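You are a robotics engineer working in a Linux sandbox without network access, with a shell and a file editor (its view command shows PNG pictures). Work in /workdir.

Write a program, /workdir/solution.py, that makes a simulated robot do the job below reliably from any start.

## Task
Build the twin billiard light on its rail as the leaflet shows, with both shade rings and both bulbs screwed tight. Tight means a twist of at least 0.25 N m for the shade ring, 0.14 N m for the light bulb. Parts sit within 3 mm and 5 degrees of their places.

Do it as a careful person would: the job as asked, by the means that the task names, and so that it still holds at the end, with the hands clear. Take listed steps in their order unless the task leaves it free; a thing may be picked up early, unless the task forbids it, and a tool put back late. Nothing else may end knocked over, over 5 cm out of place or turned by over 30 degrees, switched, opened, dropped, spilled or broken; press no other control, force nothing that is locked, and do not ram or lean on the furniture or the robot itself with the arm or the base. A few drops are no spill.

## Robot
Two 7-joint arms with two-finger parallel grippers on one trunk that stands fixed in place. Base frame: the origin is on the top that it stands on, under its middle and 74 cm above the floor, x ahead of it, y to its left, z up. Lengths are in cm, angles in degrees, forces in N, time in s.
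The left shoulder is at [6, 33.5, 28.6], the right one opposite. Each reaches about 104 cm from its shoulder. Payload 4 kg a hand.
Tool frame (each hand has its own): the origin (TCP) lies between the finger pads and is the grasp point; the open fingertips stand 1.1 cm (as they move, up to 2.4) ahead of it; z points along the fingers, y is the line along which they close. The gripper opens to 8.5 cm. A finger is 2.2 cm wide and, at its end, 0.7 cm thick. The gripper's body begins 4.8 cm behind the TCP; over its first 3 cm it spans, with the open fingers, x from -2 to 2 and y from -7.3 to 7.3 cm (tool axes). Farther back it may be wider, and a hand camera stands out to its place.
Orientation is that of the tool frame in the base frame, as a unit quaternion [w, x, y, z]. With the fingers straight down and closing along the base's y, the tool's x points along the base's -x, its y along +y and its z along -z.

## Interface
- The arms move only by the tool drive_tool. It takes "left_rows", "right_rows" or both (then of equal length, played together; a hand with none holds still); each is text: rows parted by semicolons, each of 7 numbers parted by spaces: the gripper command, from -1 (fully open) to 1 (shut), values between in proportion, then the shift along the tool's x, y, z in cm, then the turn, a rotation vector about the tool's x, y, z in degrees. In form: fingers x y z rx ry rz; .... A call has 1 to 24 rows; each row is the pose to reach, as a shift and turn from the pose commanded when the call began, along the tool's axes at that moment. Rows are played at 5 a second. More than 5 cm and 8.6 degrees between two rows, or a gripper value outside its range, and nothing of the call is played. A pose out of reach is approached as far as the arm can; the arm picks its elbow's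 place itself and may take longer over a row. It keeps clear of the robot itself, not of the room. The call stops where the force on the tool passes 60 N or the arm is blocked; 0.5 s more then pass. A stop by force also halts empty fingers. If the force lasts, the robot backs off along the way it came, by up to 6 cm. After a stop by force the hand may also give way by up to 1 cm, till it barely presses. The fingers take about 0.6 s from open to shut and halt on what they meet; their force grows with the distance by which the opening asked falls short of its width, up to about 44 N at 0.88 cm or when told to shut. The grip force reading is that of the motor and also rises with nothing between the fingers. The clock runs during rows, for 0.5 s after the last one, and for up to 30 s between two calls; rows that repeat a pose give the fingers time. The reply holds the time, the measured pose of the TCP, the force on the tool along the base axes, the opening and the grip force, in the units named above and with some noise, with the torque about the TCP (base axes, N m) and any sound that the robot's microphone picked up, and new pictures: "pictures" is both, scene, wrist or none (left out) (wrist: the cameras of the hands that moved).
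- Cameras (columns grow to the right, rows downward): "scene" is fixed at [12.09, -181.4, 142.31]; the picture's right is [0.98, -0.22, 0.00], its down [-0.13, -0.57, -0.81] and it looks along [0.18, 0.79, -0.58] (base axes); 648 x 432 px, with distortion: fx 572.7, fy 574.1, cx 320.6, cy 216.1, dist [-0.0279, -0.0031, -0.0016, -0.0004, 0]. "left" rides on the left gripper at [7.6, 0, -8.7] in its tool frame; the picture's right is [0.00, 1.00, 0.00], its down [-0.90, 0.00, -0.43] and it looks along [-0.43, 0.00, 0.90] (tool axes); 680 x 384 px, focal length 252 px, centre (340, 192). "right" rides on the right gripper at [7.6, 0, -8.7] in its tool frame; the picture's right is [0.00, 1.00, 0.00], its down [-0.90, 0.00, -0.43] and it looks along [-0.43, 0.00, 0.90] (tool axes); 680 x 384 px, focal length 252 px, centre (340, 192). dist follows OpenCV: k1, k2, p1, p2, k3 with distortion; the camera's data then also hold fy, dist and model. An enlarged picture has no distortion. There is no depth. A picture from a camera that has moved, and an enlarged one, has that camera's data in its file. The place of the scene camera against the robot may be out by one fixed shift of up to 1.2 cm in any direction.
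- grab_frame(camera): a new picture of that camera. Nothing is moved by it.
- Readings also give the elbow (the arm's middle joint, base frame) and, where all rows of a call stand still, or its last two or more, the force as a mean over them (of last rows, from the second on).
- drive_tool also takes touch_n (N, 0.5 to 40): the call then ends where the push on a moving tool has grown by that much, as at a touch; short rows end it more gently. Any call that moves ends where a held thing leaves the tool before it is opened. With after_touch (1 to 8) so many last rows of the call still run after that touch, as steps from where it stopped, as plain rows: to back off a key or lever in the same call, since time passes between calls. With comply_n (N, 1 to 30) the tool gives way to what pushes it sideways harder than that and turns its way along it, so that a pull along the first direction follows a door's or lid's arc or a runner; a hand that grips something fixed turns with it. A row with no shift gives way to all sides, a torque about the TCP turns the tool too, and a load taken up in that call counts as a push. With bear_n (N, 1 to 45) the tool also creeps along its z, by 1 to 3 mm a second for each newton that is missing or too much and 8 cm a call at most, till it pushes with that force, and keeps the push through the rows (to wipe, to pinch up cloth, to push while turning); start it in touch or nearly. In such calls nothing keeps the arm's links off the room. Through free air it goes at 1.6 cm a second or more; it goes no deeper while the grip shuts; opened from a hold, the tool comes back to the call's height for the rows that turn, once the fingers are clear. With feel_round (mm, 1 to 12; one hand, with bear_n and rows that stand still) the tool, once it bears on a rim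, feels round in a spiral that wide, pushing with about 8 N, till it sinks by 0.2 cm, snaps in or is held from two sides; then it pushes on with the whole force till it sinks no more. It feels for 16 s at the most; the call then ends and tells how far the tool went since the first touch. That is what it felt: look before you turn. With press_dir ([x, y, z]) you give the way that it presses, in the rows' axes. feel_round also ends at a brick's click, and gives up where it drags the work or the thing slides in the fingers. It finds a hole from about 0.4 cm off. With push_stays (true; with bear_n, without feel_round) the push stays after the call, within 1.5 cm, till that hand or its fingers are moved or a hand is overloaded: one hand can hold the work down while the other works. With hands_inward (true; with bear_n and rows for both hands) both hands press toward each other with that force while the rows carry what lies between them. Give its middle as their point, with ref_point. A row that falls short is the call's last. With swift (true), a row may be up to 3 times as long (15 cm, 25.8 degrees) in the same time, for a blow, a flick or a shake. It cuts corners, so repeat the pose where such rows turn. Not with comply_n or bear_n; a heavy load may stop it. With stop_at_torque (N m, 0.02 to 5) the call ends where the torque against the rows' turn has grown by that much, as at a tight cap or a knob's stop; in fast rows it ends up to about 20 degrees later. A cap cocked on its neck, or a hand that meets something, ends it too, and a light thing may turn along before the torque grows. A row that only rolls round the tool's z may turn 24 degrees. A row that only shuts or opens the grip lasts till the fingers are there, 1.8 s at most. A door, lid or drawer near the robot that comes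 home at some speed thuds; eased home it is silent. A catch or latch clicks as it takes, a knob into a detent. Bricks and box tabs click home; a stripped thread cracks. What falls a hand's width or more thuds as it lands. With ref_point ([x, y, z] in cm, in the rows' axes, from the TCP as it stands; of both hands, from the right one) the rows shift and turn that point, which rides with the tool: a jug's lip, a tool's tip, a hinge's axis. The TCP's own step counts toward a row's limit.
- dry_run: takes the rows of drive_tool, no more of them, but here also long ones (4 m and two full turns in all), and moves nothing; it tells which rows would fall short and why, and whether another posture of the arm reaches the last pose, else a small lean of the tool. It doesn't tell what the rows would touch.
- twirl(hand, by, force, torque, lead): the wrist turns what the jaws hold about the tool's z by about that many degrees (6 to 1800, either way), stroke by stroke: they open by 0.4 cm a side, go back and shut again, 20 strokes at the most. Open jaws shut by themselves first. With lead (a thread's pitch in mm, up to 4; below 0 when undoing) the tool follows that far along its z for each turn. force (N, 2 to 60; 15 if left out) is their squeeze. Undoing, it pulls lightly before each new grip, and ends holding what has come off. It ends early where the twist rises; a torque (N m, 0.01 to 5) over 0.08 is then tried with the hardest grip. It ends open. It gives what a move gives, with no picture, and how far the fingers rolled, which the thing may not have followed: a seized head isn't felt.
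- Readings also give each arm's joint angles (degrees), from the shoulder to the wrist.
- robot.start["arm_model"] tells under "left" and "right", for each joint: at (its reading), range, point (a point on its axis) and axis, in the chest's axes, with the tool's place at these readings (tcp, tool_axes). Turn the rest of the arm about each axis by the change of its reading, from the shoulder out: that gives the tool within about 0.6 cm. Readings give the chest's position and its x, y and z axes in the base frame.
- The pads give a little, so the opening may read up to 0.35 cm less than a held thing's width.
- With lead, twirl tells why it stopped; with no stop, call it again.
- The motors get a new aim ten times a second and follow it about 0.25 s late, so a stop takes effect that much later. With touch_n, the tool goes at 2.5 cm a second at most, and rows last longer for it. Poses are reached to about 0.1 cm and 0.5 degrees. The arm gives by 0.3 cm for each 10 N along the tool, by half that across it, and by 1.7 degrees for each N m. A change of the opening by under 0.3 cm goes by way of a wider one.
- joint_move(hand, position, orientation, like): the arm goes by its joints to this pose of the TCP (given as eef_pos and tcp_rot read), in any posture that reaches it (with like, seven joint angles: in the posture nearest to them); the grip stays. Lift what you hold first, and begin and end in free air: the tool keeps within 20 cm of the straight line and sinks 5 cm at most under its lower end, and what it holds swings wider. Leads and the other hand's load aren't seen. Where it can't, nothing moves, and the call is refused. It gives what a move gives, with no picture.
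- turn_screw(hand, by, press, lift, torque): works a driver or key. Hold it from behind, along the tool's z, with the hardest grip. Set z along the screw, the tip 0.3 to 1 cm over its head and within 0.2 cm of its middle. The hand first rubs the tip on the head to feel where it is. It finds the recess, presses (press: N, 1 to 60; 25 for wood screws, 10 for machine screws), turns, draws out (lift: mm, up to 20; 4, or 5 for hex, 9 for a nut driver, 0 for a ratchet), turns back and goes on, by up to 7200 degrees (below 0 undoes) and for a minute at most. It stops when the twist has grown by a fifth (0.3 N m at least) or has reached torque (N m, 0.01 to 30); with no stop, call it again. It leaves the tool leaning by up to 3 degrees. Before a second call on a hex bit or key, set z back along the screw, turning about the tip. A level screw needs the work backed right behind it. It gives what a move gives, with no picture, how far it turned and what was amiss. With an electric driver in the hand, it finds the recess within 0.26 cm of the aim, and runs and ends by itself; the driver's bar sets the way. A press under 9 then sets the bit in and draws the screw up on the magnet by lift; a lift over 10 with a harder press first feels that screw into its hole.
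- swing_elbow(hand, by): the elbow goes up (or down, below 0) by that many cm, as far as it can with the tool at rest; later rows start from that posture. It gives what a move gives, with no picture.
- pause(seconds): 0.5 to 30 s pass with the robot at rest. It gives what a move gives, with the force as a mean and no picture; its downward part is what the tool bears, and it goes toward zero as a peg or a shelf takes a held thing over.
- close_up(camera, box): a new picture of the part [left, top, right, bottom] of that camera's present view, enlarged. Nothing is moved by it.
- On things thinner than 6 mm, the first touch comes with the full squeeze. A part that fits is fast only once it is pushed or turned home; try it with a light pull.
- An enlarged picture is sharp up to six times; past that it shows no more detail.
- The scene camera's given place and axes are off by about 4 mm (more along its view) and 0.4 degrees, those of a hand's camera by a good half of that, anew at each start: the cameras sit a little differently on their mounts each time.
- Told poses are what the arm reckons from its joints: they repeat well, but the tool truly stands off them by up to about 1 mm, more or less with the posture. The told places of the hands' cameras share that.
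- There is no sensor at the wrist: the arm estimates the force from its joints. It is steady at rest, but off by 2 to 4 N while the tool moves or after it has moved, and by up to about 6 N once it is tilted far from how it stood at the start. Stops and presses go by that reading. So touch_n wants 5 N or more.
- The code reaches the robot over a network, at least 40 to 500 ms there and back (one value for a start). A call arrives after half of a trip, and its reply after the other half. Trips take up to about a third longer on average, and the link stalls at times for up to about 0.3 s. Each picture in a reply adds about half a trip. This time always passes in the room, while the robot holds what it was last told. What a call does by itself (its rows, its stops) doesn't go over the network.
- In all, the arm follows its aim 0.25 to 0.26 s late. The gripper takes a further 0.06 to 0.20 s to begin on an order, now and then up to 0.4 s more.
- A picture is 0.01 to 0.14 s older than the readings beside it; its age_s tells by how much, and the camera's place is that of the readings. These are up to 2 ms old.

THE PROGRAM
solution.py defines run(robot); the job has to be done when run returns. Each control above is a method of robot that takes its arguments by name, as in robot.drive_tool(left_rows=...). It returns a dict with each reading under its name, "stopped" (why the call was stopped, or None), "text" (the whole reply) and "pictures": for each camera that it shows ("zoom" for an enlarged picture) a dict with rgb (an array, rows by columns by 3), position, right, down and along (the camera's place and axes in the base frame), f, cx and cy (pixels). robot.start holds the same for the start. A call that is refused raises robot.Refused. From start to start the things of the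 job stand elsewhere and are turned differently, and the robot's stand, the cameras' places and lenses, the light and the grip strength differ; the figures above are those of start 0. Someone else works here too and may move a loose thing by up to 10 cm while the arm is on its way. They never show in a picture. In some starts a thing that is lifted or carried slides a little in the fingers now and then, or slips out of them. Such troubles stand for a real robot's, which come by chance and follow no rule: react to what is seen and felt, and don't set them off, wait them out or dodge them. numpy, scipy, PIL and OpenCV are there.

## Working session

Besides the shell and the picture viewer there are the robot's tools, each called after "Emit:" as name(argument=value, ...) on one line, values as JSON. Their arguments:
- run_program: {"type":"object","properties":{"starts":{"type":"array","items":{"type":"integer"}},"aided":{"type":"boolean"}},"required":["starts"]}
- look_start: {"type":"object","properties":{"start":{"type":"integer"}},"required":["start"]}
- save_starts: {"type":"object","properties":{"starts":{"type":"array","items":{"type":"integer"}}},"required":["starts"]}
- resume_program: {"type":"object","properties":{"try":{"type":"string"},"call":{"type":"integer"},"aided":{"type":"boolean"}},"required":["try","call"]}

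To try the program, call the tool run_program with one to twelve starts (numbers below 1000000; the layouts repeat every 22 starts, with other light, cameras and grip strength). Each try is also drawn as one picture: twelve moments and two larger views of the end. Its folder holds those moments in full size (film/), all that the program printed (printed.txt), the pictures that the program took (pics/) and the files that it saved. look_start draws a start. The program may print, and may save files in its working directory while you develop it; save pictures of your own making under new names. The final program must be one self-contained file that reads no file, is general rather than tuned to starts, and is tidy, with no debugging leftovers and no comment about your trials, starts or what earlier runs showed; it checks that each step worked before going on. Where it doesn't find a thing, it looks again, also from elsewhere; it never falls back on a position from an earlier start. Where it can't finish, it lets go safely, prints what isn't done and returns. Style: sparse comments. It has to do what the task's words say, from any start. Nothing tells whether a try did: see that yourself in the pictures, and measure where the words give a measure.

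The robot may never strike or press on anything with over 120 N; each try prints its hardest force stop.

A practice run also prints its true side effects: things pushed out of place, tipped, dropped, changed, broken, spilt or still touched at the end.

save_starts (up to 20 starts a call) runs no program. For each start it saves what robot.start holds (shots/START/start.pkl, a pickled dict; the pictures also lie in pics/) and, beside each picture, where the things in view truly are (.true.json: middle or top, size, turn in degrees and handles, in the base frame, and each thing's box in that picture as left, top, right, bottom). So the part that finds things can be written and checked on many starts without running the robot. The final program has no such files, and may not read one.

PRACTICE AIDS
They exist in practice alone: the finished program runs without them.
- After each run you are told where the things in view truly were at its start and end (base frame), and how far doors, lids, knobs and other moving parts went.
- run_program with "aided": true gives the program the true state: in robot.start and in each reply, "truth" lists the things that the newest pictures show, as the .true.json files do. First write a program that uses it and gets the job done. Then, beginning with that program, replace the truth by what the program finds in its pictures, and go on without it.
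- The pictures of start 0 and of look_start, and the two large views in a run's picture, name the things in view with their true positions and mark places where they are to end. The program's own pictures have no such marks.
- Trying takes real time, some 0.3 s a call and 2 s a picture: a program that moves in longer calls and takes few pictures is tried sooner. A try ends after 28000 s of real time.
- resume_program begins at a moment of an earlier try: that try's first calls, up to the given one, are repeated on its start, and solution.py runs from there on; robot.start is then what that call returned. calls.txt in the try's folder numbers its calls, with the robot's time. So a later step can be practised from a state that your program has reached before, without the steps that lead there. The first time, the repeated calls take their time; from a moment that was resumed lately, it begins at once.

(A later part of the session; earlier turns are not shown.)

Emit:
run_program(starts=[0,1,2,3,4,5,6,7,8,9], aided=true)

```text
start 0: the program ran to its end; ended at 1408 s after 601 calls; force stops 0; side effects: none; picture: runs/026_start0/film.png
truly, at the start (base frame, cm): ribbed lamp collar middle [49.1, -17.3, 3.6], turned 135.0 degrees; shade gasket middle [42.8, -23.7, 4.4], turned 135.0 degrees; lamp shade middle [21.6, -20.2, 4.7], turned 135.0 degrees; brass washer middle [36.4, -30.1, 4.3], turned 135.0 degrees; ribbed lamp collar middle [68.2, 1.8, 3.6], turned 135.0 degrees; shade gasket middle [74.6, 8.1, 4.4], turned 135.0 degrees; lamp shade middle [71.1, 29.3, 4.7], turned 135.0 degrees; brass washer middle [81.0, 14.5, 4.3], turned 135.0 degrees; shade ring middle [30.1, -36.4, 2.4], turned 135.0 degrees; light bulb middle [55.9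, -10.6, 6.0], turned 135.0 degrees; shade ring middle [87.3, 20.9, 2.4], turned 135.0 degrees; light bulb middle [61.5, -4.9, 6.0], turned 135.0 degrees; light rail middle [46.7, 4.2, 6.2], turned 45.0 degrees; billiard light leaflet middle [27.5, 29.6, 13.3], turned 44.0 degrees; lamp work board middle [50.6, 0.4, 2.3], turned 45.0 degrees
truly, at the end (base frame, cm): ribbed lamp collar middle [37.9, -4.6, 6.6], turned -150.0 degrees; shade gasket middle [37.9, -4.6, 8.8], turned 80.0 degrees; lamp shade middle [21.6, -20.1, 4.7], turned 135.0 degrees; brass washer middle [36.4, -30.0, 4.3], turned 135.0 degrees; ribbed lamp collar middle [55.5, 13.1, 6.6], turned -40.0 degrees; shade gasket middle [55.4, 13.1, 8.8], turned 113.0 degrees; lamp shade middle [71.1, 29.3, 4.7], turned 135.0 degrees; brass washer middle [80.9, 14.5, 4.3], turned 135.0 degrees; shade ring middle [30.0, -36.4, 2.4], turned 135.0 degrees; light bulb middle [55.8, -10.6, 6.0], turned 135.0 degrees; shade ring middle [87.3, 20.9, 2.4], turned 135.0 degrees; light bulb middle [61.5, -4.9, 6.0], turned 135.0 degrees; billiard light leaflet middle [27.5, 29.6, 13.3], turned 44.0 degrees; teal t-shirt middle [43.8, 67.7, 3.5], its own corners (two of the hem, then the upper outer ends) [[46.4, 73.7, 0.1], [46.1, 66.8, 0.1], [35.6, 61.0, 0.1], [39.4, 68.8, 0.1]], the middle of its top edge [41.2, 68.1, 7.7], 17% lying open
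Looking again: the left arm stopped: the held thing left the tool
Looking again: the collar doesn't show in the fingers
Looking again: the collar doesn't show in the fingers
Looking again: the left arm stopped: the held thing left the tool
Looking again: the right arm stopped: the held thing left the tool
Looking again: the right arm stopped: the held thing left the tool
Looking again: the right arm stopped: the held thing left the tool
Looking again: the right arm stopped: the held thing left the tool
Looking again: the left arm stopped: the held thing left the tool
Looking again: the left arm stopped: the held thing left the tool
Looking again: the left arm stopped: stopped in row 5 (left hand): the held thing left the tool; the commanded pose is now the measured one
The light is built; both rings and both bulbs are tight.

start 1: the program ran to its end; ended at 819 s after 254 calls; force stops 0; side effects: none; picture: runs/026_start1/film.png
truly, at the start (base frame, cm): ribbed lamp collar middle [49.1, -17.3, 3.6], turned 135.0 degrees; shade gasket middle [42.8, -23.7, 4.4], turned 135.0 degrees; lamp shade middle [21.6, -20.2, 4.7], turned 135.0 degrees; brass washer middle [36.4, -30.1, 4.3], turned 135.0 degrees; ribbed lamp collar middle [68.2, 1.8, 3.6], turned 135.0 degrees; shade gasket middle [74.6, 8.1, 4.4], turned 135.0 degrees; lamp shade middle [71.1, 29.3, 4.7], turned 135.0 degrees; brass washer middle [81.0, 14.5, 4.3], turned 135.0 degrees; shade ring middle [30.1, -36.4, 2.4], turned 135.0 degrees; light bulb middle [55.9, -10.6, 6.0], turned 135.0 degrees; shade ring middle [87.3, 20.9, 2.4], turned 135.0 degrees; light bulb middle [61.5, -5.0, 6.0], turned 135.0 degrees; light rail middle [46.7, 4.2, 6.2], turned 45.0 degrees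; billiard light leaflet middle [36.9, 33.2, 13.3], turned 41.0 degrees; lamp work board middle [50.6, 0.4, 2.3], turned 45.0 degrees
truly, at the end (base frame, cm): ribbed lamp collar middle [49.1, -17.3, 3.6], turned 135.0 degrees; shade gasket middle [42.8, -23.7, 4.4], turned 135.0 degrees; lamp shade middle [21.6, -20.2, 4.7], turned 135.0 degrees; brass washer middle [36.4, -30.1, 4.3], turned 135.0 degrees; ribbed lamp collar middle [35.1, 15.0, 2.9], turned -128.0 degrees; shade gasket middle [74.6, 8.1, 4.4], turned 135.0 degrees; lamp shade middle [71.1, 29.3, 4.7], turned 135.0 degrees; brass washer middle [81.0, 14.5, 4.3], turned 135.0 degrees; shade ring middle [30.1, -36.4, 2.4], turned 135.0 degrees; light bulb middle [55.9, -10.6, 6.0], turned 135.0 degrees; shade ring middle [87.3, 20.9, 2.4], turned 135.0 degrees; light bulb middle [61.5, -5.0, 6.0], turned 135.0 degrees; billiard light leaflet middle [36.9, 33.3, 13.3], turned 41.0 degrees; teal t-shirt middle [43.8, 67.7, 3.5], its own corners (two of the hem, then the upper outer ends) [[46.4, 73.7, 0.1], [46.1, 66.8, 0.1], [35.6, 61.0, 0.1], [39.4, 68.8, 0.1]], the middle of its top edge [41.2, 68.1, 7.7], 17% lying open
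Looking again: the left arm stopped: the held thing left the tool
Looking again: the left arm stopped: the held thing left the tool
Looking again: the collar lies where no hand can take it
Looking again: the collar lies where no hand can take it
Looking again: the collar lies where no hand can take it
Looking again: the collar lies where no hand can take it
Looking again: the collar lies where no hand can take it
Looking again: the collar lies where no hand can take it
Looking again: the collar lies where no hand can take it
Looking again: the collar lies where no hand can take it
Looking again: the collar lies where no hand can take it
Giving up: the collar doesn't come to sit right
Not fitted: collar, collar, gasket, gasket, shade, shade

start 2: the program ran to its end; ended at 1992 s after 800 calls; force stops 0; side effects: none; picture: runs/026_start2/film.png
truly, at the start (base frame, cm): ribbed lamp collar middle [49.1, -17.3, 3.6], turned 135.0 degrees; shade gasket middle [42.8, -23.7, 4.4], turned 135.0 degrees; lamp shade middle [21.6, -20.2, 4.7], turned 135.0 degrees; brass washer middle [36.4, -30.1, 4.3], turned 135.0 degrees; ribbed lamp collar middle [68.2, 1.8, 3.6], turned 135.0 degrees; shade gasket middle [74.6, 8.1, 4.4], turned 135.0 degrees; lamp shade middle [71.1, 29.3, 4.7], turned 135.0 degrees; brass washer middle [81.0, 14.5, 4.3], turned 135.0 degrees; shade ring middle [30.1, -36.4, 2.4], turned 135.0 degrees; light bulb middle [55.9, -10.6, 6.0], turned 135.0 degrees; shade ring middle [87.3, 20.9, 2.4], turned 135.0 degrees; light bulb middle [61.5, -5.0, 6.0], turned 135.0 degrees; teal t-shirt middle [43.8, 67.7, 3.5], its own corners (two of the hem, then the upper outer ends) [[46.4, 73.7, 0.1], [46.1, 66.8, 0.1],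 [35.6, 61.0, 0.1], [39.4, 68.8, 0.1]], the middle of its top edge [41.2, 68.1, 7.7], 17% lying open; polisher lid middle [2.9, 83.5, 33.1], turned to -0.0 degrees (shut 0.0, open 102.0); polishing pad middle [2.8, 83.4, 25.6], turned to -0.0 degrees (shut 0.0, open 360.0); ball polisher middle [2.5, 83.1, 25.4], turned 135.0 degrees
truly, at the end (base frame, cm): ribbed lamp collar middle [39.2, -5.7, 6.6], turned -74.0 degrees; shade gasket middle [39.2, -5.6, 10.2], turned 148.0 degrees; lamp shade middle [21.6, -20.2, 4.7], turned 135.0 degrees; brass washer middle [36.4, -30.1, 4.3], turned 135.0 degrees; ribbed lamp collar middle [55.8, 13.0, 6.6], turned 144.0 degrees; shade gasket middle [74.6, 8.1, 4.4], turned 135.0 degrees; lamp shade middle [71.1, 29.3, 4.7], turned 135.0 degrees; brass washer middle [80.9, 14.5, 4.3], turned 135.0 degrees; shade ring middle [30.1, -36.4, 2.4], turned 135.0 degrees; light bulb middle [55.9, -10.6, 6.0], turned 135.0 degrees; shade ring middle [87.3, 20.9, 2.4], turned 135.0 degrees; light bulb middle [61.5, -5.0, 6.0], turned 135.0 degrees; teal t-shirt middle [43.8, 67.7, 3.5], its own corners (two of the hem, then the upper outer ends) [[46.4, 73.7, 0.1], [46.1, 66.8, 0.1], [35.6, 61.0, 0.1], [39.4, 68.8, 0.1]], the middle of its top edge [41.2, 68.1, 7.7], 17% lying open
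truly, parts that move: polisher lid turns from 0 (shut) to 102 (open) degrees: -0 at the start, -0 to -0 on the way, -0 at the end; polishing pad turns from 0 (shut) to 360 (open) degrees: -0 at the start, -0 to -0 on the way, -0 at the end
Looking again: the left arm stopped: the held thing left the tool
Looking again: the collar isn't where it was
Looking again: the left arm stopped: the held thing left the tool
Looking again: the collar doesn't show in the fingers
Looking again: the collar isn't where it was
Looking again: the collar isn't where it was
Looking again: the collar isn't where it was
Looking again: the collar isn't where it was
Looking again: the collar isn't where it was
Looking again: the collar isn't where it was
Looking again: the collar isn't where it was
Looking again: the right arm stopped: the held thing left the tool
Looking again: the right arm stopped: the held thing left the tool
Looking again: the collar doesn't show in the fingers
Looking again: the right arm stopped: it fell short
Giving up: the gasket is nowhere to be seen
Not fitted: gasket, gasket, shade, shade, washer, washer

start 3: the program ran to its end; ended at 1064 s after 381 calls; force stops 0; side effects: none; picture: runs/026_start3/film.png
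truly, at the start (base frame, cm): ribbed lamp collar middle [49.1, -17.3, 3.6], turned 135.0 degrees; shade gasket middle [42.8, -23.7, 4.4], turned 135.0 degrees; lamp shade middle [21.6, -20.2, 4.7], turned 135.0 degrees; brass washer middle [36.4, -30.1, 4.3], turned 135.0 degrees; ribbed lamp collar middle [68.2, 1.8, 3.6], turned 135.0 degrees; shade gasket middle [74.6, 8.1, 4.4], turned 135.0 degrees; lamp shade middle [71.1, 29.3, 4.7], turned 135.0 degrees; brass washer middle [81.0, 14.5, 4.3], turned 135.0 degrees; shade ring middle [30.1, -36.4, 2.4], turned 135.0 degrees; light bulb middle [55.9, -10.6, 6.0], turned 135.0 degrees; shade ring middle [87.3, 20.9, 2.4], turned 135.0 degrees; light bulb middle [61.5, -5.0, 6.0], turned 135.0 degrees; light rail middle [46.7, 4.2, 6.2], turned 45.0 degrees; billiard light leaflet middle [34.3, 32.9, 13.3], turned 43.0 degrees; lamp work board middle [50.6, 0.4, 2.3], turned 45.0 degrees; teal t-shirt middle [43.8, 67.7, 3.5], its own corners (two of the hem, then the upper outer ends) [[46.4, 73.7, 0.1], [46.1, 66.8, 0.1], [35.6, 61.0, 0.1], [39.4, 68.8, 0.1]], the middle of its top edge [41.2, 68.1, 7.7], 17% lying open
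truly, at the end (base frame, cm): ribbed lamp collar middle [49.2, -17.4, 3.6], turned 135.0 degrees; shade gasket middle [42.8, -23.7, 4.4], turned 135.0 degrees; lamp shade middle [21.6, -20.2, 4.7], turned 135.0 degrees; brass washer middle [36.4, -30.1, 4.3], turned 135.0 degrees; ribbed lamp collar middle [55.5, 13.1, 6.6], turned 120.0 degrees; shade gasket middle [74.6, 8.1, 4.4], turned 135.0 degrees; lamp shade middle [71.1, 29.3, 4.7], turned 135.0 degrees; brass washer middle [81.0, 14.5, 4.3], turned 135.0 degrees; shade ring middle [30.1, -36.4, 2.4], turned 135.0 degrees; light bulb middle [55.9, -10.6, 6.0], turned 135.0 degrees; shade ring middle [87.3, 20.9, 2.4], turned 135.0 degrees; light bulb middle [61.5, -5.0, 6.0], turned 135.0 degrees; billiard light leaflet middle [34.3, 32.9, 13.3], turned 43.0 degrees; teal t-shirt middle [43.8, 67.7, 3.5], its own corners (two of the hem, then the upper outer ends) [[46.4, 73.7, 0.1], [46.1, 66.8, 0.1], [35.6, 61.0, 0.1], [39.4, 68.8, 0.1]], the middle of its top edge [41.2, 68.1, 7.7], 17% lying open
truly, parts that move: polisher lid turns from 0 (shut) to 102 (open) degrees: -0 at the start, -0 to -0 on the way, -0 at the end
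Looking again: the collar isn't where it was
Looking again: the collar isn't where it was
Looking again: the collar isn't where it was
Looking again: the collar isn't where it was
Looking again: the collar isn't where it was
Looking again: the collar isn't where it was
Looking again: the collar isn't where it was
Looking again: the collar isn't where it was
Looking again: the collar doesn't show in the fingers
Looking again: the collar isn't where it was
Looking again: the collar isn't where it was
Giving up: the collar doesn't come to sit right
Not fitted: collar, gasket, gasket, shade, shade, washer, washer, ring, ring

start 4: the program ran to its end; ended at 1178 s after 595 calls; force stops 0; side effects: none; picture: runs/026_start4/film.png
truly, at the start (base frame, cm): ribbed lamp collar middle [49.1, -17.3, 3.6], turned 135.0 degrees; shade gasket middle [42.8, -23.7, 4.4], turned 135.0 degrees; lamp shade middle [21.6, -20.2, 4.7], turned 135.0 degrees; brass washer middle [36.4, -30.1, 4.3], turned 135.0 degrees; ribbed lamp collar middle [68.2, 1.8, 3.6], turned 135.0 degrees; shade gasket middle [74.6, 8.1, 4.4], turned 135.0 degrees; lamp shade middle [71.1, 29.3, 4.7], turned 135.0 degrees; brass washer middle [81.0, 14.5, 4.3], turned 135.0 degrees; shade ring middle [30.1, -36.4, 2.4], turned 135.0 degrees; light bulb middle [55.9, -10.6, 6.0], turned 135.0 degrees; shade ring middle [87.3, 20.9, 2.4], turned 135.0 degrees; light bulb middle [61.5, -4.9, 6.0], turned 135.0 degrees; billiard light leaflet middle [29.0, 28.3, 13.3], turned 41.0 degrees; light rail middle [46.7, 4.2, 6.2], turned 45.0 degrees; lamp work board middle [50.6, 0.4, 2.3], turned 45.0 degrees
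truly, at the end (base frame, cm): ribbed lamp collar middle [37.9, -4.7, 6.6], turned 158.0 degrees; shade gasket middle [37.9, -4.7, 8.8], turned 159.0 degrees; lamp shade middle [32.1, 0.5, 7.9], turned 122.0 degrees; brass washer middle [40.5, -11.6, 1.9], turned 13.0 degrees; ribbed lamp collar middle [55.6, 13.0, 6.6], turned 121.0 degrees; lamp shade middle [55.5, 13.2, 12.0], turned 135.0 degrees; brass washer middle [80.9, 14.6, 4.3], turned 135.0 degrees; shade ring middle [30.1, -36.4, 2.4], turned 135.0 degrees; light bulb middle [55.9, -10.6, 6.0], turned 135.0 degrees; shade ring middle [87.3, 20.9, 2.4], turned 135.0 degrees; light bulb middle [61.5, -4.9, 6.0], turned 135.0 degrees; billiard light leaflet middle [29.0, 28.3, 13.3], turned 41.0 degrees; teal t-shirt middle [43.8, 67.7, 3.5], its own corners (two of the hem, then the upper outer ends) [[46.4, 73.7, 0.1], [46.1, 66.8, 0.1], [35.6, 61.0, 0.1], [39.4, 68.8, 0.1]], the middle of its top edge [41.2, 68.1, 7.7], 17% lying open
Looking again: the collar doesn't show in the fingers
Looking again: the right arm stopped: the held thing left the tool
Looking again: the fingers missed the washer
Looking again: the right arm stopped: the held thing left the tool
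Looking again: the right arm stopped: stopped in row 4 (right hand): the held thing left the tool; the commanded pose is now the measured one
Looking again: the washer isn't where it was
Looking again: the washer isn't where it was
Looking again: the washer isn't where it was
Looking again: the washer isn't where it was
Looking again: the washer isn't where it was
Looking again: the washer isn't where it was
Looking again: the washer isn't where it was
Giving up: the washer doesn't come to sit right
Not fitted: washer, washer, ring, ring

start 5: the program ran to its end; ended at 1029 s after 580 calls; force stops 0; side effects: none; picture: runs/026_start5/film.png
truly, at the start (base frame, cm): ribbed lamp collar middle [49.1, -17.3, 3.6], turned 135.0 degrees; shade gasket middle [42.8, -23.7, 4.4], turned 135.0 degrees; lamp shade middle [21.6, -20.2, 4.7], turned 135.0 degrees; brass washer middle [36.4, -30.1, 4.3], turned 135.0 degrees; ribbed lamp collar middle [68.2, 1.8, 3.6], turned 135.0 degrees; shade gasket middle [74.6, 8.1, 4.4], turned 135.0 degrees; lamp shade middle [71.1, 29.3, 4.7], turned 135.0 degrees; brass washer middle [81.0, 14.5, 4.3], turned 135.0 degrees; shade ring middle [30.1, -36.4, 2.4], turned 135.0 degrees; light bulb middle [55.9, -10.6, 6.0], turned 135.0 degrees; shade ring middle [87.3, 20.9, 2.4], turned 135.0 degrees; light bulb middle [61.5, -5.0, 6.0], turned 135.0 degrees; teal t-shirt middle [43.8, 67.7, 3.5], its own corners (two of the hem, then the upper outer ends) [[46.4, 73.7, 0.1], [46.1, 66.8, 0.1], [35.6, 61.0, 0.1], [39.4, 68.7, 0.1]], the middle of its top edge [41.2, 68.1, 7.7], 17% lying open; lamp work board middle [50.6, 0.4, 2.3], turned 45.0 degrees; polisher switch middle [-2.8, 66.5, 21.0],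 turned to -24.0 degrees (shut -24.0, open 24.0); light rail middle [46.7, 4.2, 6.2], turned 45.0 degrees
truly, at the end (base frame, cm): ribbed lamp collar middle [37.9, -4.6, 6.6], turned 150.0 degrees; shade gasket middle [37.9, -4.6, 8.8], turned 171.0 degrees; lamp shade middle [37.7, -4.6, 12.0], turned 132.0 degrees; brass washer middle [34.5, -17.8, 1.9], turned 64.0 degrees; ribbed lamp collar middle [55.5, 13.0, 6.6], turned 119.0 degrees; lamp shade middle [55.5, 13.2, 12.0], turned 136.0 degrees; brass washer middle [80.9, 14.5, 4.3], turned 135.0 degrees; shade ring middle [30.1, -36.4, 2.4], turned 135.0 degrees; light bulb middle [55.9, -10.6, 6.0], turned 135.0 degrees; shade ring middle [87.3, 20.9, 2.4], turned 135.0 degrees; light bulb middle [61.5, -4.9, 6.0], turned 135.0 degrees; teal t-shirt middle [43.8, 67.7, 3.5], its own corners (two of the hem, then the upper outer ends) [[46.4, 73.7, 0.1], [46.1, 66.8, 0.1], [35.6, 61.0, 0.1], [39.4, 68.7, 0.1]], the middle of its top edge [41.2, 68.1, 7.7], 17% lying open
truly, parts that move: polisher switch turns from -24 (shut) to 24 (open) degrees: -24 at the start, -24 to -24 on the way, -24 at the end
Looking again: the right arm stopped: the held thing left the tool
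Looking again: the right arm stopped: the held thing left the tool
Looking again: the right arm stopped: stopped in row 7 (right hand): the held thing left the tool; the commanded pose is now the measured one
Looking again: the fingers missed the washer
Looking again: the fingers missed the washer
Looking again: the washer isn't where it was
Looking again: the washer isn't where it was
Looking again: the washer isn't where it was
Looking again: the washer isn't where it was
Looking again: the washer isn't where it was
Looking again: the washer isn't where it was
Giving up: the washer doesn't come to sit right
Not fitted: washer, washer, ring, ring

start 6: the program ran to its end; ended at 1731 s after 738 calls; force stops 0; side effects: none; picture: runs/026_start6/film.png
truly, at the start (base frame, cm): ribbed lamp collar middle [49.1, -17.3, 3.6], turned 135.0 degrees; shade gasket middle [42.8, -23.7, 4.4], turned 135.0 degrees; lamp shade middle [21.6, -20.2, 4.7], turned 135.0 degrees; brass washer middle [36.4, -30.1, 4.3], turned 135.0 degrees; ribbed lamp collar middle [68.2, 1.8, 3.6], turned 135.0 degrees; shade gasket middle [74.6, 8.1, 4.4], turned 135.0 degrees; lamp shade middle [71.1, 29.3, 4.7], turned 135.0 degrees; brass washer middle [81.0, 14.5, 4.3], turned 135.0 degrees; shade ring middle [30.1, -36.4, 2.4], turned 135.0 degrees; light bulb middle [55.9, -10.6, 6.0], turned 135.0 degrees; shade ring middle [87.3, 20.9, 2.4], turned 135.0 degrees; light bulb middle [61.5, -5.0, 6.0], turned 135.0 degrees; light rail middle [46.7, 4.2, 6.2], turned 45.0 degrees; billiard light leaflet middle [24.9, 24.8, 13.3], turned 46.0 degrees; lamp work board middle [50.6, 0.4, 2.3], turned 45.0 degrees
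truly, at the end (base frame, cm): ribbed lamp collar middle [36.7, -3.5, 6.6], turned 148.0 degrees; lamp shade middle [36.7, -3.5, 12.0], turned 102.0 degrees; brass washer middle [36.4, -30.0, 4.3], turned 135.0 degrees; ribbed lamp collar middle [55.3, 13.2, 6.6], turned 118.0 degrees; shade gasket middle [55.1, 13.2, 8.8], turned 129.0 degrees; lamp shade middle [55.1, 13.2, 12.0], turned 133.0 degrees; brass washer middle [80.9, 14.5, 4.3], turned 135.0 degrees; shade ring middle [30.2, -36.4, 2.4], turned 135.0 degrees; light bulb middle [36.8, -3.6, 13.2], turned 25.0 degrees; shade ring middle [87.3, 20.9, 2.4], turned 135.0 degrees; light bulb middle [55.2, 13.3, 13.2], turned 180.0 degrees; billiard light leaflet middle [24.9, 24.8, 13.3], turned 46.0 degrees; teal t-shirt middle [43.8, 67.7, 3.5], its own corners (two of the hem, then the upper outer ends) [[46.4, 73.7, 0.1], [46.1, 66.8, 0.1], [35.6, 61.0, 0.1], [39.4, 68.8, 0.1]], the middle of its top edge [41.2, 68.1, 7.7], 17% lying open
Looking again: the collar isn't where it was
Looking again: the right arm stopped: the held thing left the tool
Looking again: the right arm stopped: the held thing left the tool
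Looking again: a shade has come off
Looking again: the left arm stopped: the held thing left the tool
Looking again: the left arm stopped: the held thing left the tool
The light is built; both rings and both bulbs are tight.

start 7: the program ran to its end; ended at 2557 s after 1014 calls; force stops 0; side effects: none; picture: runs/026_start7/film.png
truly, at the start (base frame, cm): ribbed lamp collar middle [49.1, -17.3, 3.6], turned 135.0 degrees; shade gasket middle [42.8, -23.7, 4.4], turned 135.0 degrees; lamp shade middle [21.6, -20.2, 4.7], turned 135.0 degrees; brass washer middle [36.4, -30.1, 4.3], turned 135.0 degrees; ribbed lamp collar middle [68.2, 1.8, 3.6], turned 135.0 degrees; shade gasket middle [74.6, 8.1, 4.4], turned 135.0 degrees; lamp shade middle [71.1, 29.3, 4.7], turned 135.0 degrees; brass washer middle [81.0, 14.5, 4.3], turned 135.0 degrees; shade ring middle [30.1, -36.4, 2.4], turned 135.0 degrees; light bulb middle [55.9, -10.6, 6.0], turned 135.0 degrees; shade ring middle [87.3, 20.9, 2.4], turned 135.0 degrees; light bulb middle [61.5, -5.0, 6.0], turned 135.0 degrees; light rail middle [46.7, 4.2, 6.2], turned 45.0 degrees; billiard light leaflet middle [22.8, 22.9, 13.3], turned 45.0 degrees; lamp work board middle [50.6, 0.4, 2.3], turned 45.0 degrees
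truly, at the end (base frame, cm): ribbed lamp collar middle [37.9, -4.5, 6.6], turned 148.0 degrees; shade gasket middle [37.9, -4.6, 8.8], turned 153.0 degrees; lamp shade middle [37.9, -4.6, 12.0], turned 129.0 degrees; brass washer middle [36.4, -30.1, 4.3], turned 135.0 degrees; ribbed lamp collar middle [55.6, 13.0, 6.6], turned 121.0 degrees; lamp shade middle [55.5, 13.1, 12.0], turned 136.0 degrees; brass washer middle [81.0, 14.5, 4.3], turned 135.0 degrees; shade ring middle [30.1, -36.4, 2.4], turned 135.0 degrees; light bulb middle [37.0, -19.6, 3.6], turned 113.0 degrees; shade ring middle [87.3, 20.9, 2.4], turned 135.0 degrees; light bulb middle [61.5, -5.0, 6.0], turned 135.0 degrees; billiard light leaflet middle [22.8, 22.9, 13.3], turned 45.0 degrees; teal t-shirt middle [43.8, 67.7, 3.5], its own corners (two of the hem, then the upper outer ends) [[46.4, 73.7, 0.1], [46.1, 66.8, 0.1], [35.6, 61.0, 0.1], [39.4, 68.8, 0.1]], the middle of its top edge [41.2, 68.1, 7.7], 17% lying open
Looking again: the collar doesn't show in the fingers
Looking again: the collar isn't where it was
Looking again: the collar isn't where it was
Looking again: the collar isn't where it was
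Looking again: the collar isn't where it was
Looking again: the collar isn't where it was
Looking again: the collar isn't where it was
Looking again: the collar isn't where it was
Looking again: the collar isn't where it was
Looking again: the collar isn't where it was
Looking again: the right arm stopped: the held thing left the tool
Looking again: the right arm stopped: the held thing left the tool
Looking again: a pose is out of the right arm's reach
Looking again: the right arm stopped: it fell short
Looking again: the bulb doesn't show in the fingers
Looking again: the bulb doesn't show in the fingers
Looking again: the bulb doesn't show in the fingers
Looking again: the bulb doesn't show in the fingers
Looking again: the bulb doesn't show in the fingers
Looking again: the bulb doesn't show in the fingers
Giving up: the bulb doesn't come to sit right
Not fitted: bulb, bulb

start 8: the program ran to its end; ended at 1129 s after 409 calls; force stops 0; side effects: none; picture: runs/026_start8/film.png
truly, at the start (base frame, cm): ribbed lamp collar middle [49.1, -17.3, 3.6], turned 135.0 degrees; shade gasket middle [42.8, -23.7, 4.4], turned 135.0 degrees; lamp shade middle [21.6, -20.2, 4.7], turned 135.0 degrees; brass washer middle [36.4, -30.1, 4.3], turned 135.0 degrees; ribbed lamp collar middle [68.2, 1.8, 3.6], turned 135.0 degrees; shade gasket middle [74.6, 8.1, 4.4], turned 135.0 degrees; lamp shade middle [71.1, 29.3, 4.7], turned 135.0 degrees; brass washer middle [81.0, 14.5, 4.3], turned 135.0 degrees; shade ring middle [30.1, -36.4, 2.4], turned 135.0 degrees; light bulb middle [55.9, -10.6, 6.0], turned 135.0 degrees; shade ring middle [87.3, 20.9, 2.4], turned 135.0 degrees; light bulb middle [61.5, -5.0, 6.0], turned 135.0 degrees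; light rail middle [46.7, 4.2, 6.2], turned 45.0 degrees; billiard light leaflet middle [25.0, 22.5, 13.3], turned 34.0 degrees; lamp work board middle [50.6, 0.4, 2.3], turned 45.0 degrees
truly, at the end (base frame, cm): ribbed lamp collar middle [49.3, -17.4, 3.6], turned 135.0 degrees; shade gasket middle [42.8, -23.7, 4.4], turned 135.0 degrees; lamp shade middle [21.6, -20.2, 4.7], turned 135.0 degrees; brass washer middle [36.4, -30.1, 4.3], turned 135.0 degrees; ribbed lamp collar middle [55.5, 13.1, 6.6], turned 120.0 degrees; shade gasket middle [74.6, 8.1, 4.4], turned 135.0 degrees; lamp shade middle [71.1, 29.3, 4.7], turned 135.0 degrees; brass washer middle [81.0, 14.5, 4.3], turned 135.0 degrees; shade ring middle [30.1, -36.4, 2.4], turned 135.0 degrees; light bulb middle [55.9, -10.6, 6.0], turned 135.0 degrees; shade ring middle [87.3, 20.9, 2.4], turned 135.0 degrees; light bulb middle [61.5, -5.0, 6.0], turned 135.0 degrees; billiard light leaflet middle [25.0, 22.5, 13.3], turned 34.0 degrees; teal t-shirt middle [43.8, 67.7, 3.5], its own corners (two of the hem, then the upper outer ends) [[46.4, 73.7, 0.1], [46.1, 66.8, 0.1], [35.6, 61.0, 0.1], [39.4, 68.8, 0.1]], the middle of its top edge [41.2, 68.1, 7.7], 17% lying open
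Looking again: the collar isn't where it was
Looking again: the collar doesn't show in the fingers
Looking again: the collar isn't where it was
Looking again: the collar isn't where it was
Looking again: the collar doesn't show in the fingers
Looking again: the collar isn't where it was
Looking again: the collar isn't where it was
Looking again: the collar doesn't show in the fingers
Looking again: the collar isn't where it was
Looking again: the collar isn't where it was
Looking again: the collar doesn't show in the fingers
Giving up: the collar doesn't come to sit right
Not fitted: collar, gasket, gasket, shade, shade, bulb, bulb

start 9: the program ran to its end; ended at 2697 s after 925 calls; force stops 0; side effects: light bulb a on the floor; picture: runs/026_start9/film.png
truly, at the start (base frame, cm): ribbed lamp collar middle [49.1, -17.3, 3.6], turned 135.0 degrees; shade gasket middle [42.8, -23.7, 4.4], turned 135.0 degrees; lamp shade middle [21.6, -20.2, 4.7], turned 135.0 degrees; brass washer middle [36.4, -30.1, 4.3], turned 135.0 degrees; ribbed lamp collar middle [68.2, 1.8, 3.6], turned 135.0 degrees; shade gasket middle [74.6, 8.1, 4.4], turned 135.0 degrees; lamp shade middle [71.1, 29.3, 4.7], turned 135.0 degrees; brass washer middle [81.0, 14.5, 4.3], turned 135.0 degrees; shade ring middle [30.1, -36.4, 2.4], turned 135.0 degrees; light bulb middle [55.9, -10.6, 6.0], turned 135.0 degrees; shade ring middle [87.3, 20.9, 2.4], turned 135.0 degrees; light bulb middle [61.5, -5.0, 6.0], turned 135.0 degrees; light rail middle [46.7, 4.2, 6.2], turned 45.0 degrees; billiard light leaflet middle [30.7, 28.6, 13.3], turned 56.0 degrees; lamp work board middle [50.6, 0.4, 2.3], turned 45.0 degrees
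truly, at the end (base frame, cm): ribbed lamp collar middle [37.8, -4.5, 6.6], turned 153.0 degrees; lamp shade middle [37.9, -4.6, 12.0], turned 133.0 degrees; brass washer middle [36.4, -30.0, 4.3], turned 135.0 degrees; ribbed lamp collar middle [55.6, 13.1, 6.6], turned 120.0 degrees; lamp shade middle [55.5, 13.1, 12.0], turned 136.0 degrees; brass washer middle [80.9, 14.5, 4.3], turned 135.0 degrees; shade ring middle [30.0, -36.4, 2.4], turned 135.0 degrees; light bulb middle [48.7, -90.6, -72.1], turned -102.0 degrees; shade ring middle [87.3, 20.9, 2.4], turned 135.0 degrees; light bulb middle [61.5, -4.9, 6.0], turned 135.0 degrees; billiard light leaflet middle [31.8, 29.9, 13.3], turned 57.0 degrees; teal t-shirt middle [43.8, 67.7, 3.5], its own corners (two of the hem, then the upper outer ends) [[46.4, 73.7, 0.1], [46.1, 66.8, 0.1], [35.6, 61.0, 0.1], [39.4, 68.8, 0.1]], the middle of its top edge [41.2, 68.1, 7.7], 17% lying open
Looking again: the collar doesn't show in the fingers
Looking again: the collar isn't where it was
Looking again: the collar isn't where it was
Looking again: the collar isn't where it was
Looking again: the collar doesn't show in the fingers
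Looking again: the collar isn't where it was
Looking again: the right arm stopped: the held thing left the tool
Looking again: the left arm stopped: it fell short
Giving up: the bulb is nowhere to be seen
Not fitted: bulb, bulb
```

```bash
cd /workdir && ls && ls runs | tail -30 && wc -l src/*.py
```

```text
build.py
data.py
dev
ev
lay.py
lg
mont.py
pics
runs
shots
solution.py
src
start0
sub.py
018_start4
018_start5
018_start6
019_start7
020_start8
021_start1
021_start9
022_start1
023_start0
023_start1
023_start2
023_start3
023_start4
023_start5
023_start6
023_start7
023_start8
023_start9
024_start10
025_start8
026_start0
026_start1
026_start2
026_start3
026_start4
026_start5
026_start6
026_start7
026_start8
026_start9
  210 src/a_geo.py
  234 src/c_view.py
   33 src/cheat.py
  255 src/d_arm.py
  633 src/e_job.py
   79 src/spy.py
 1444 total
```

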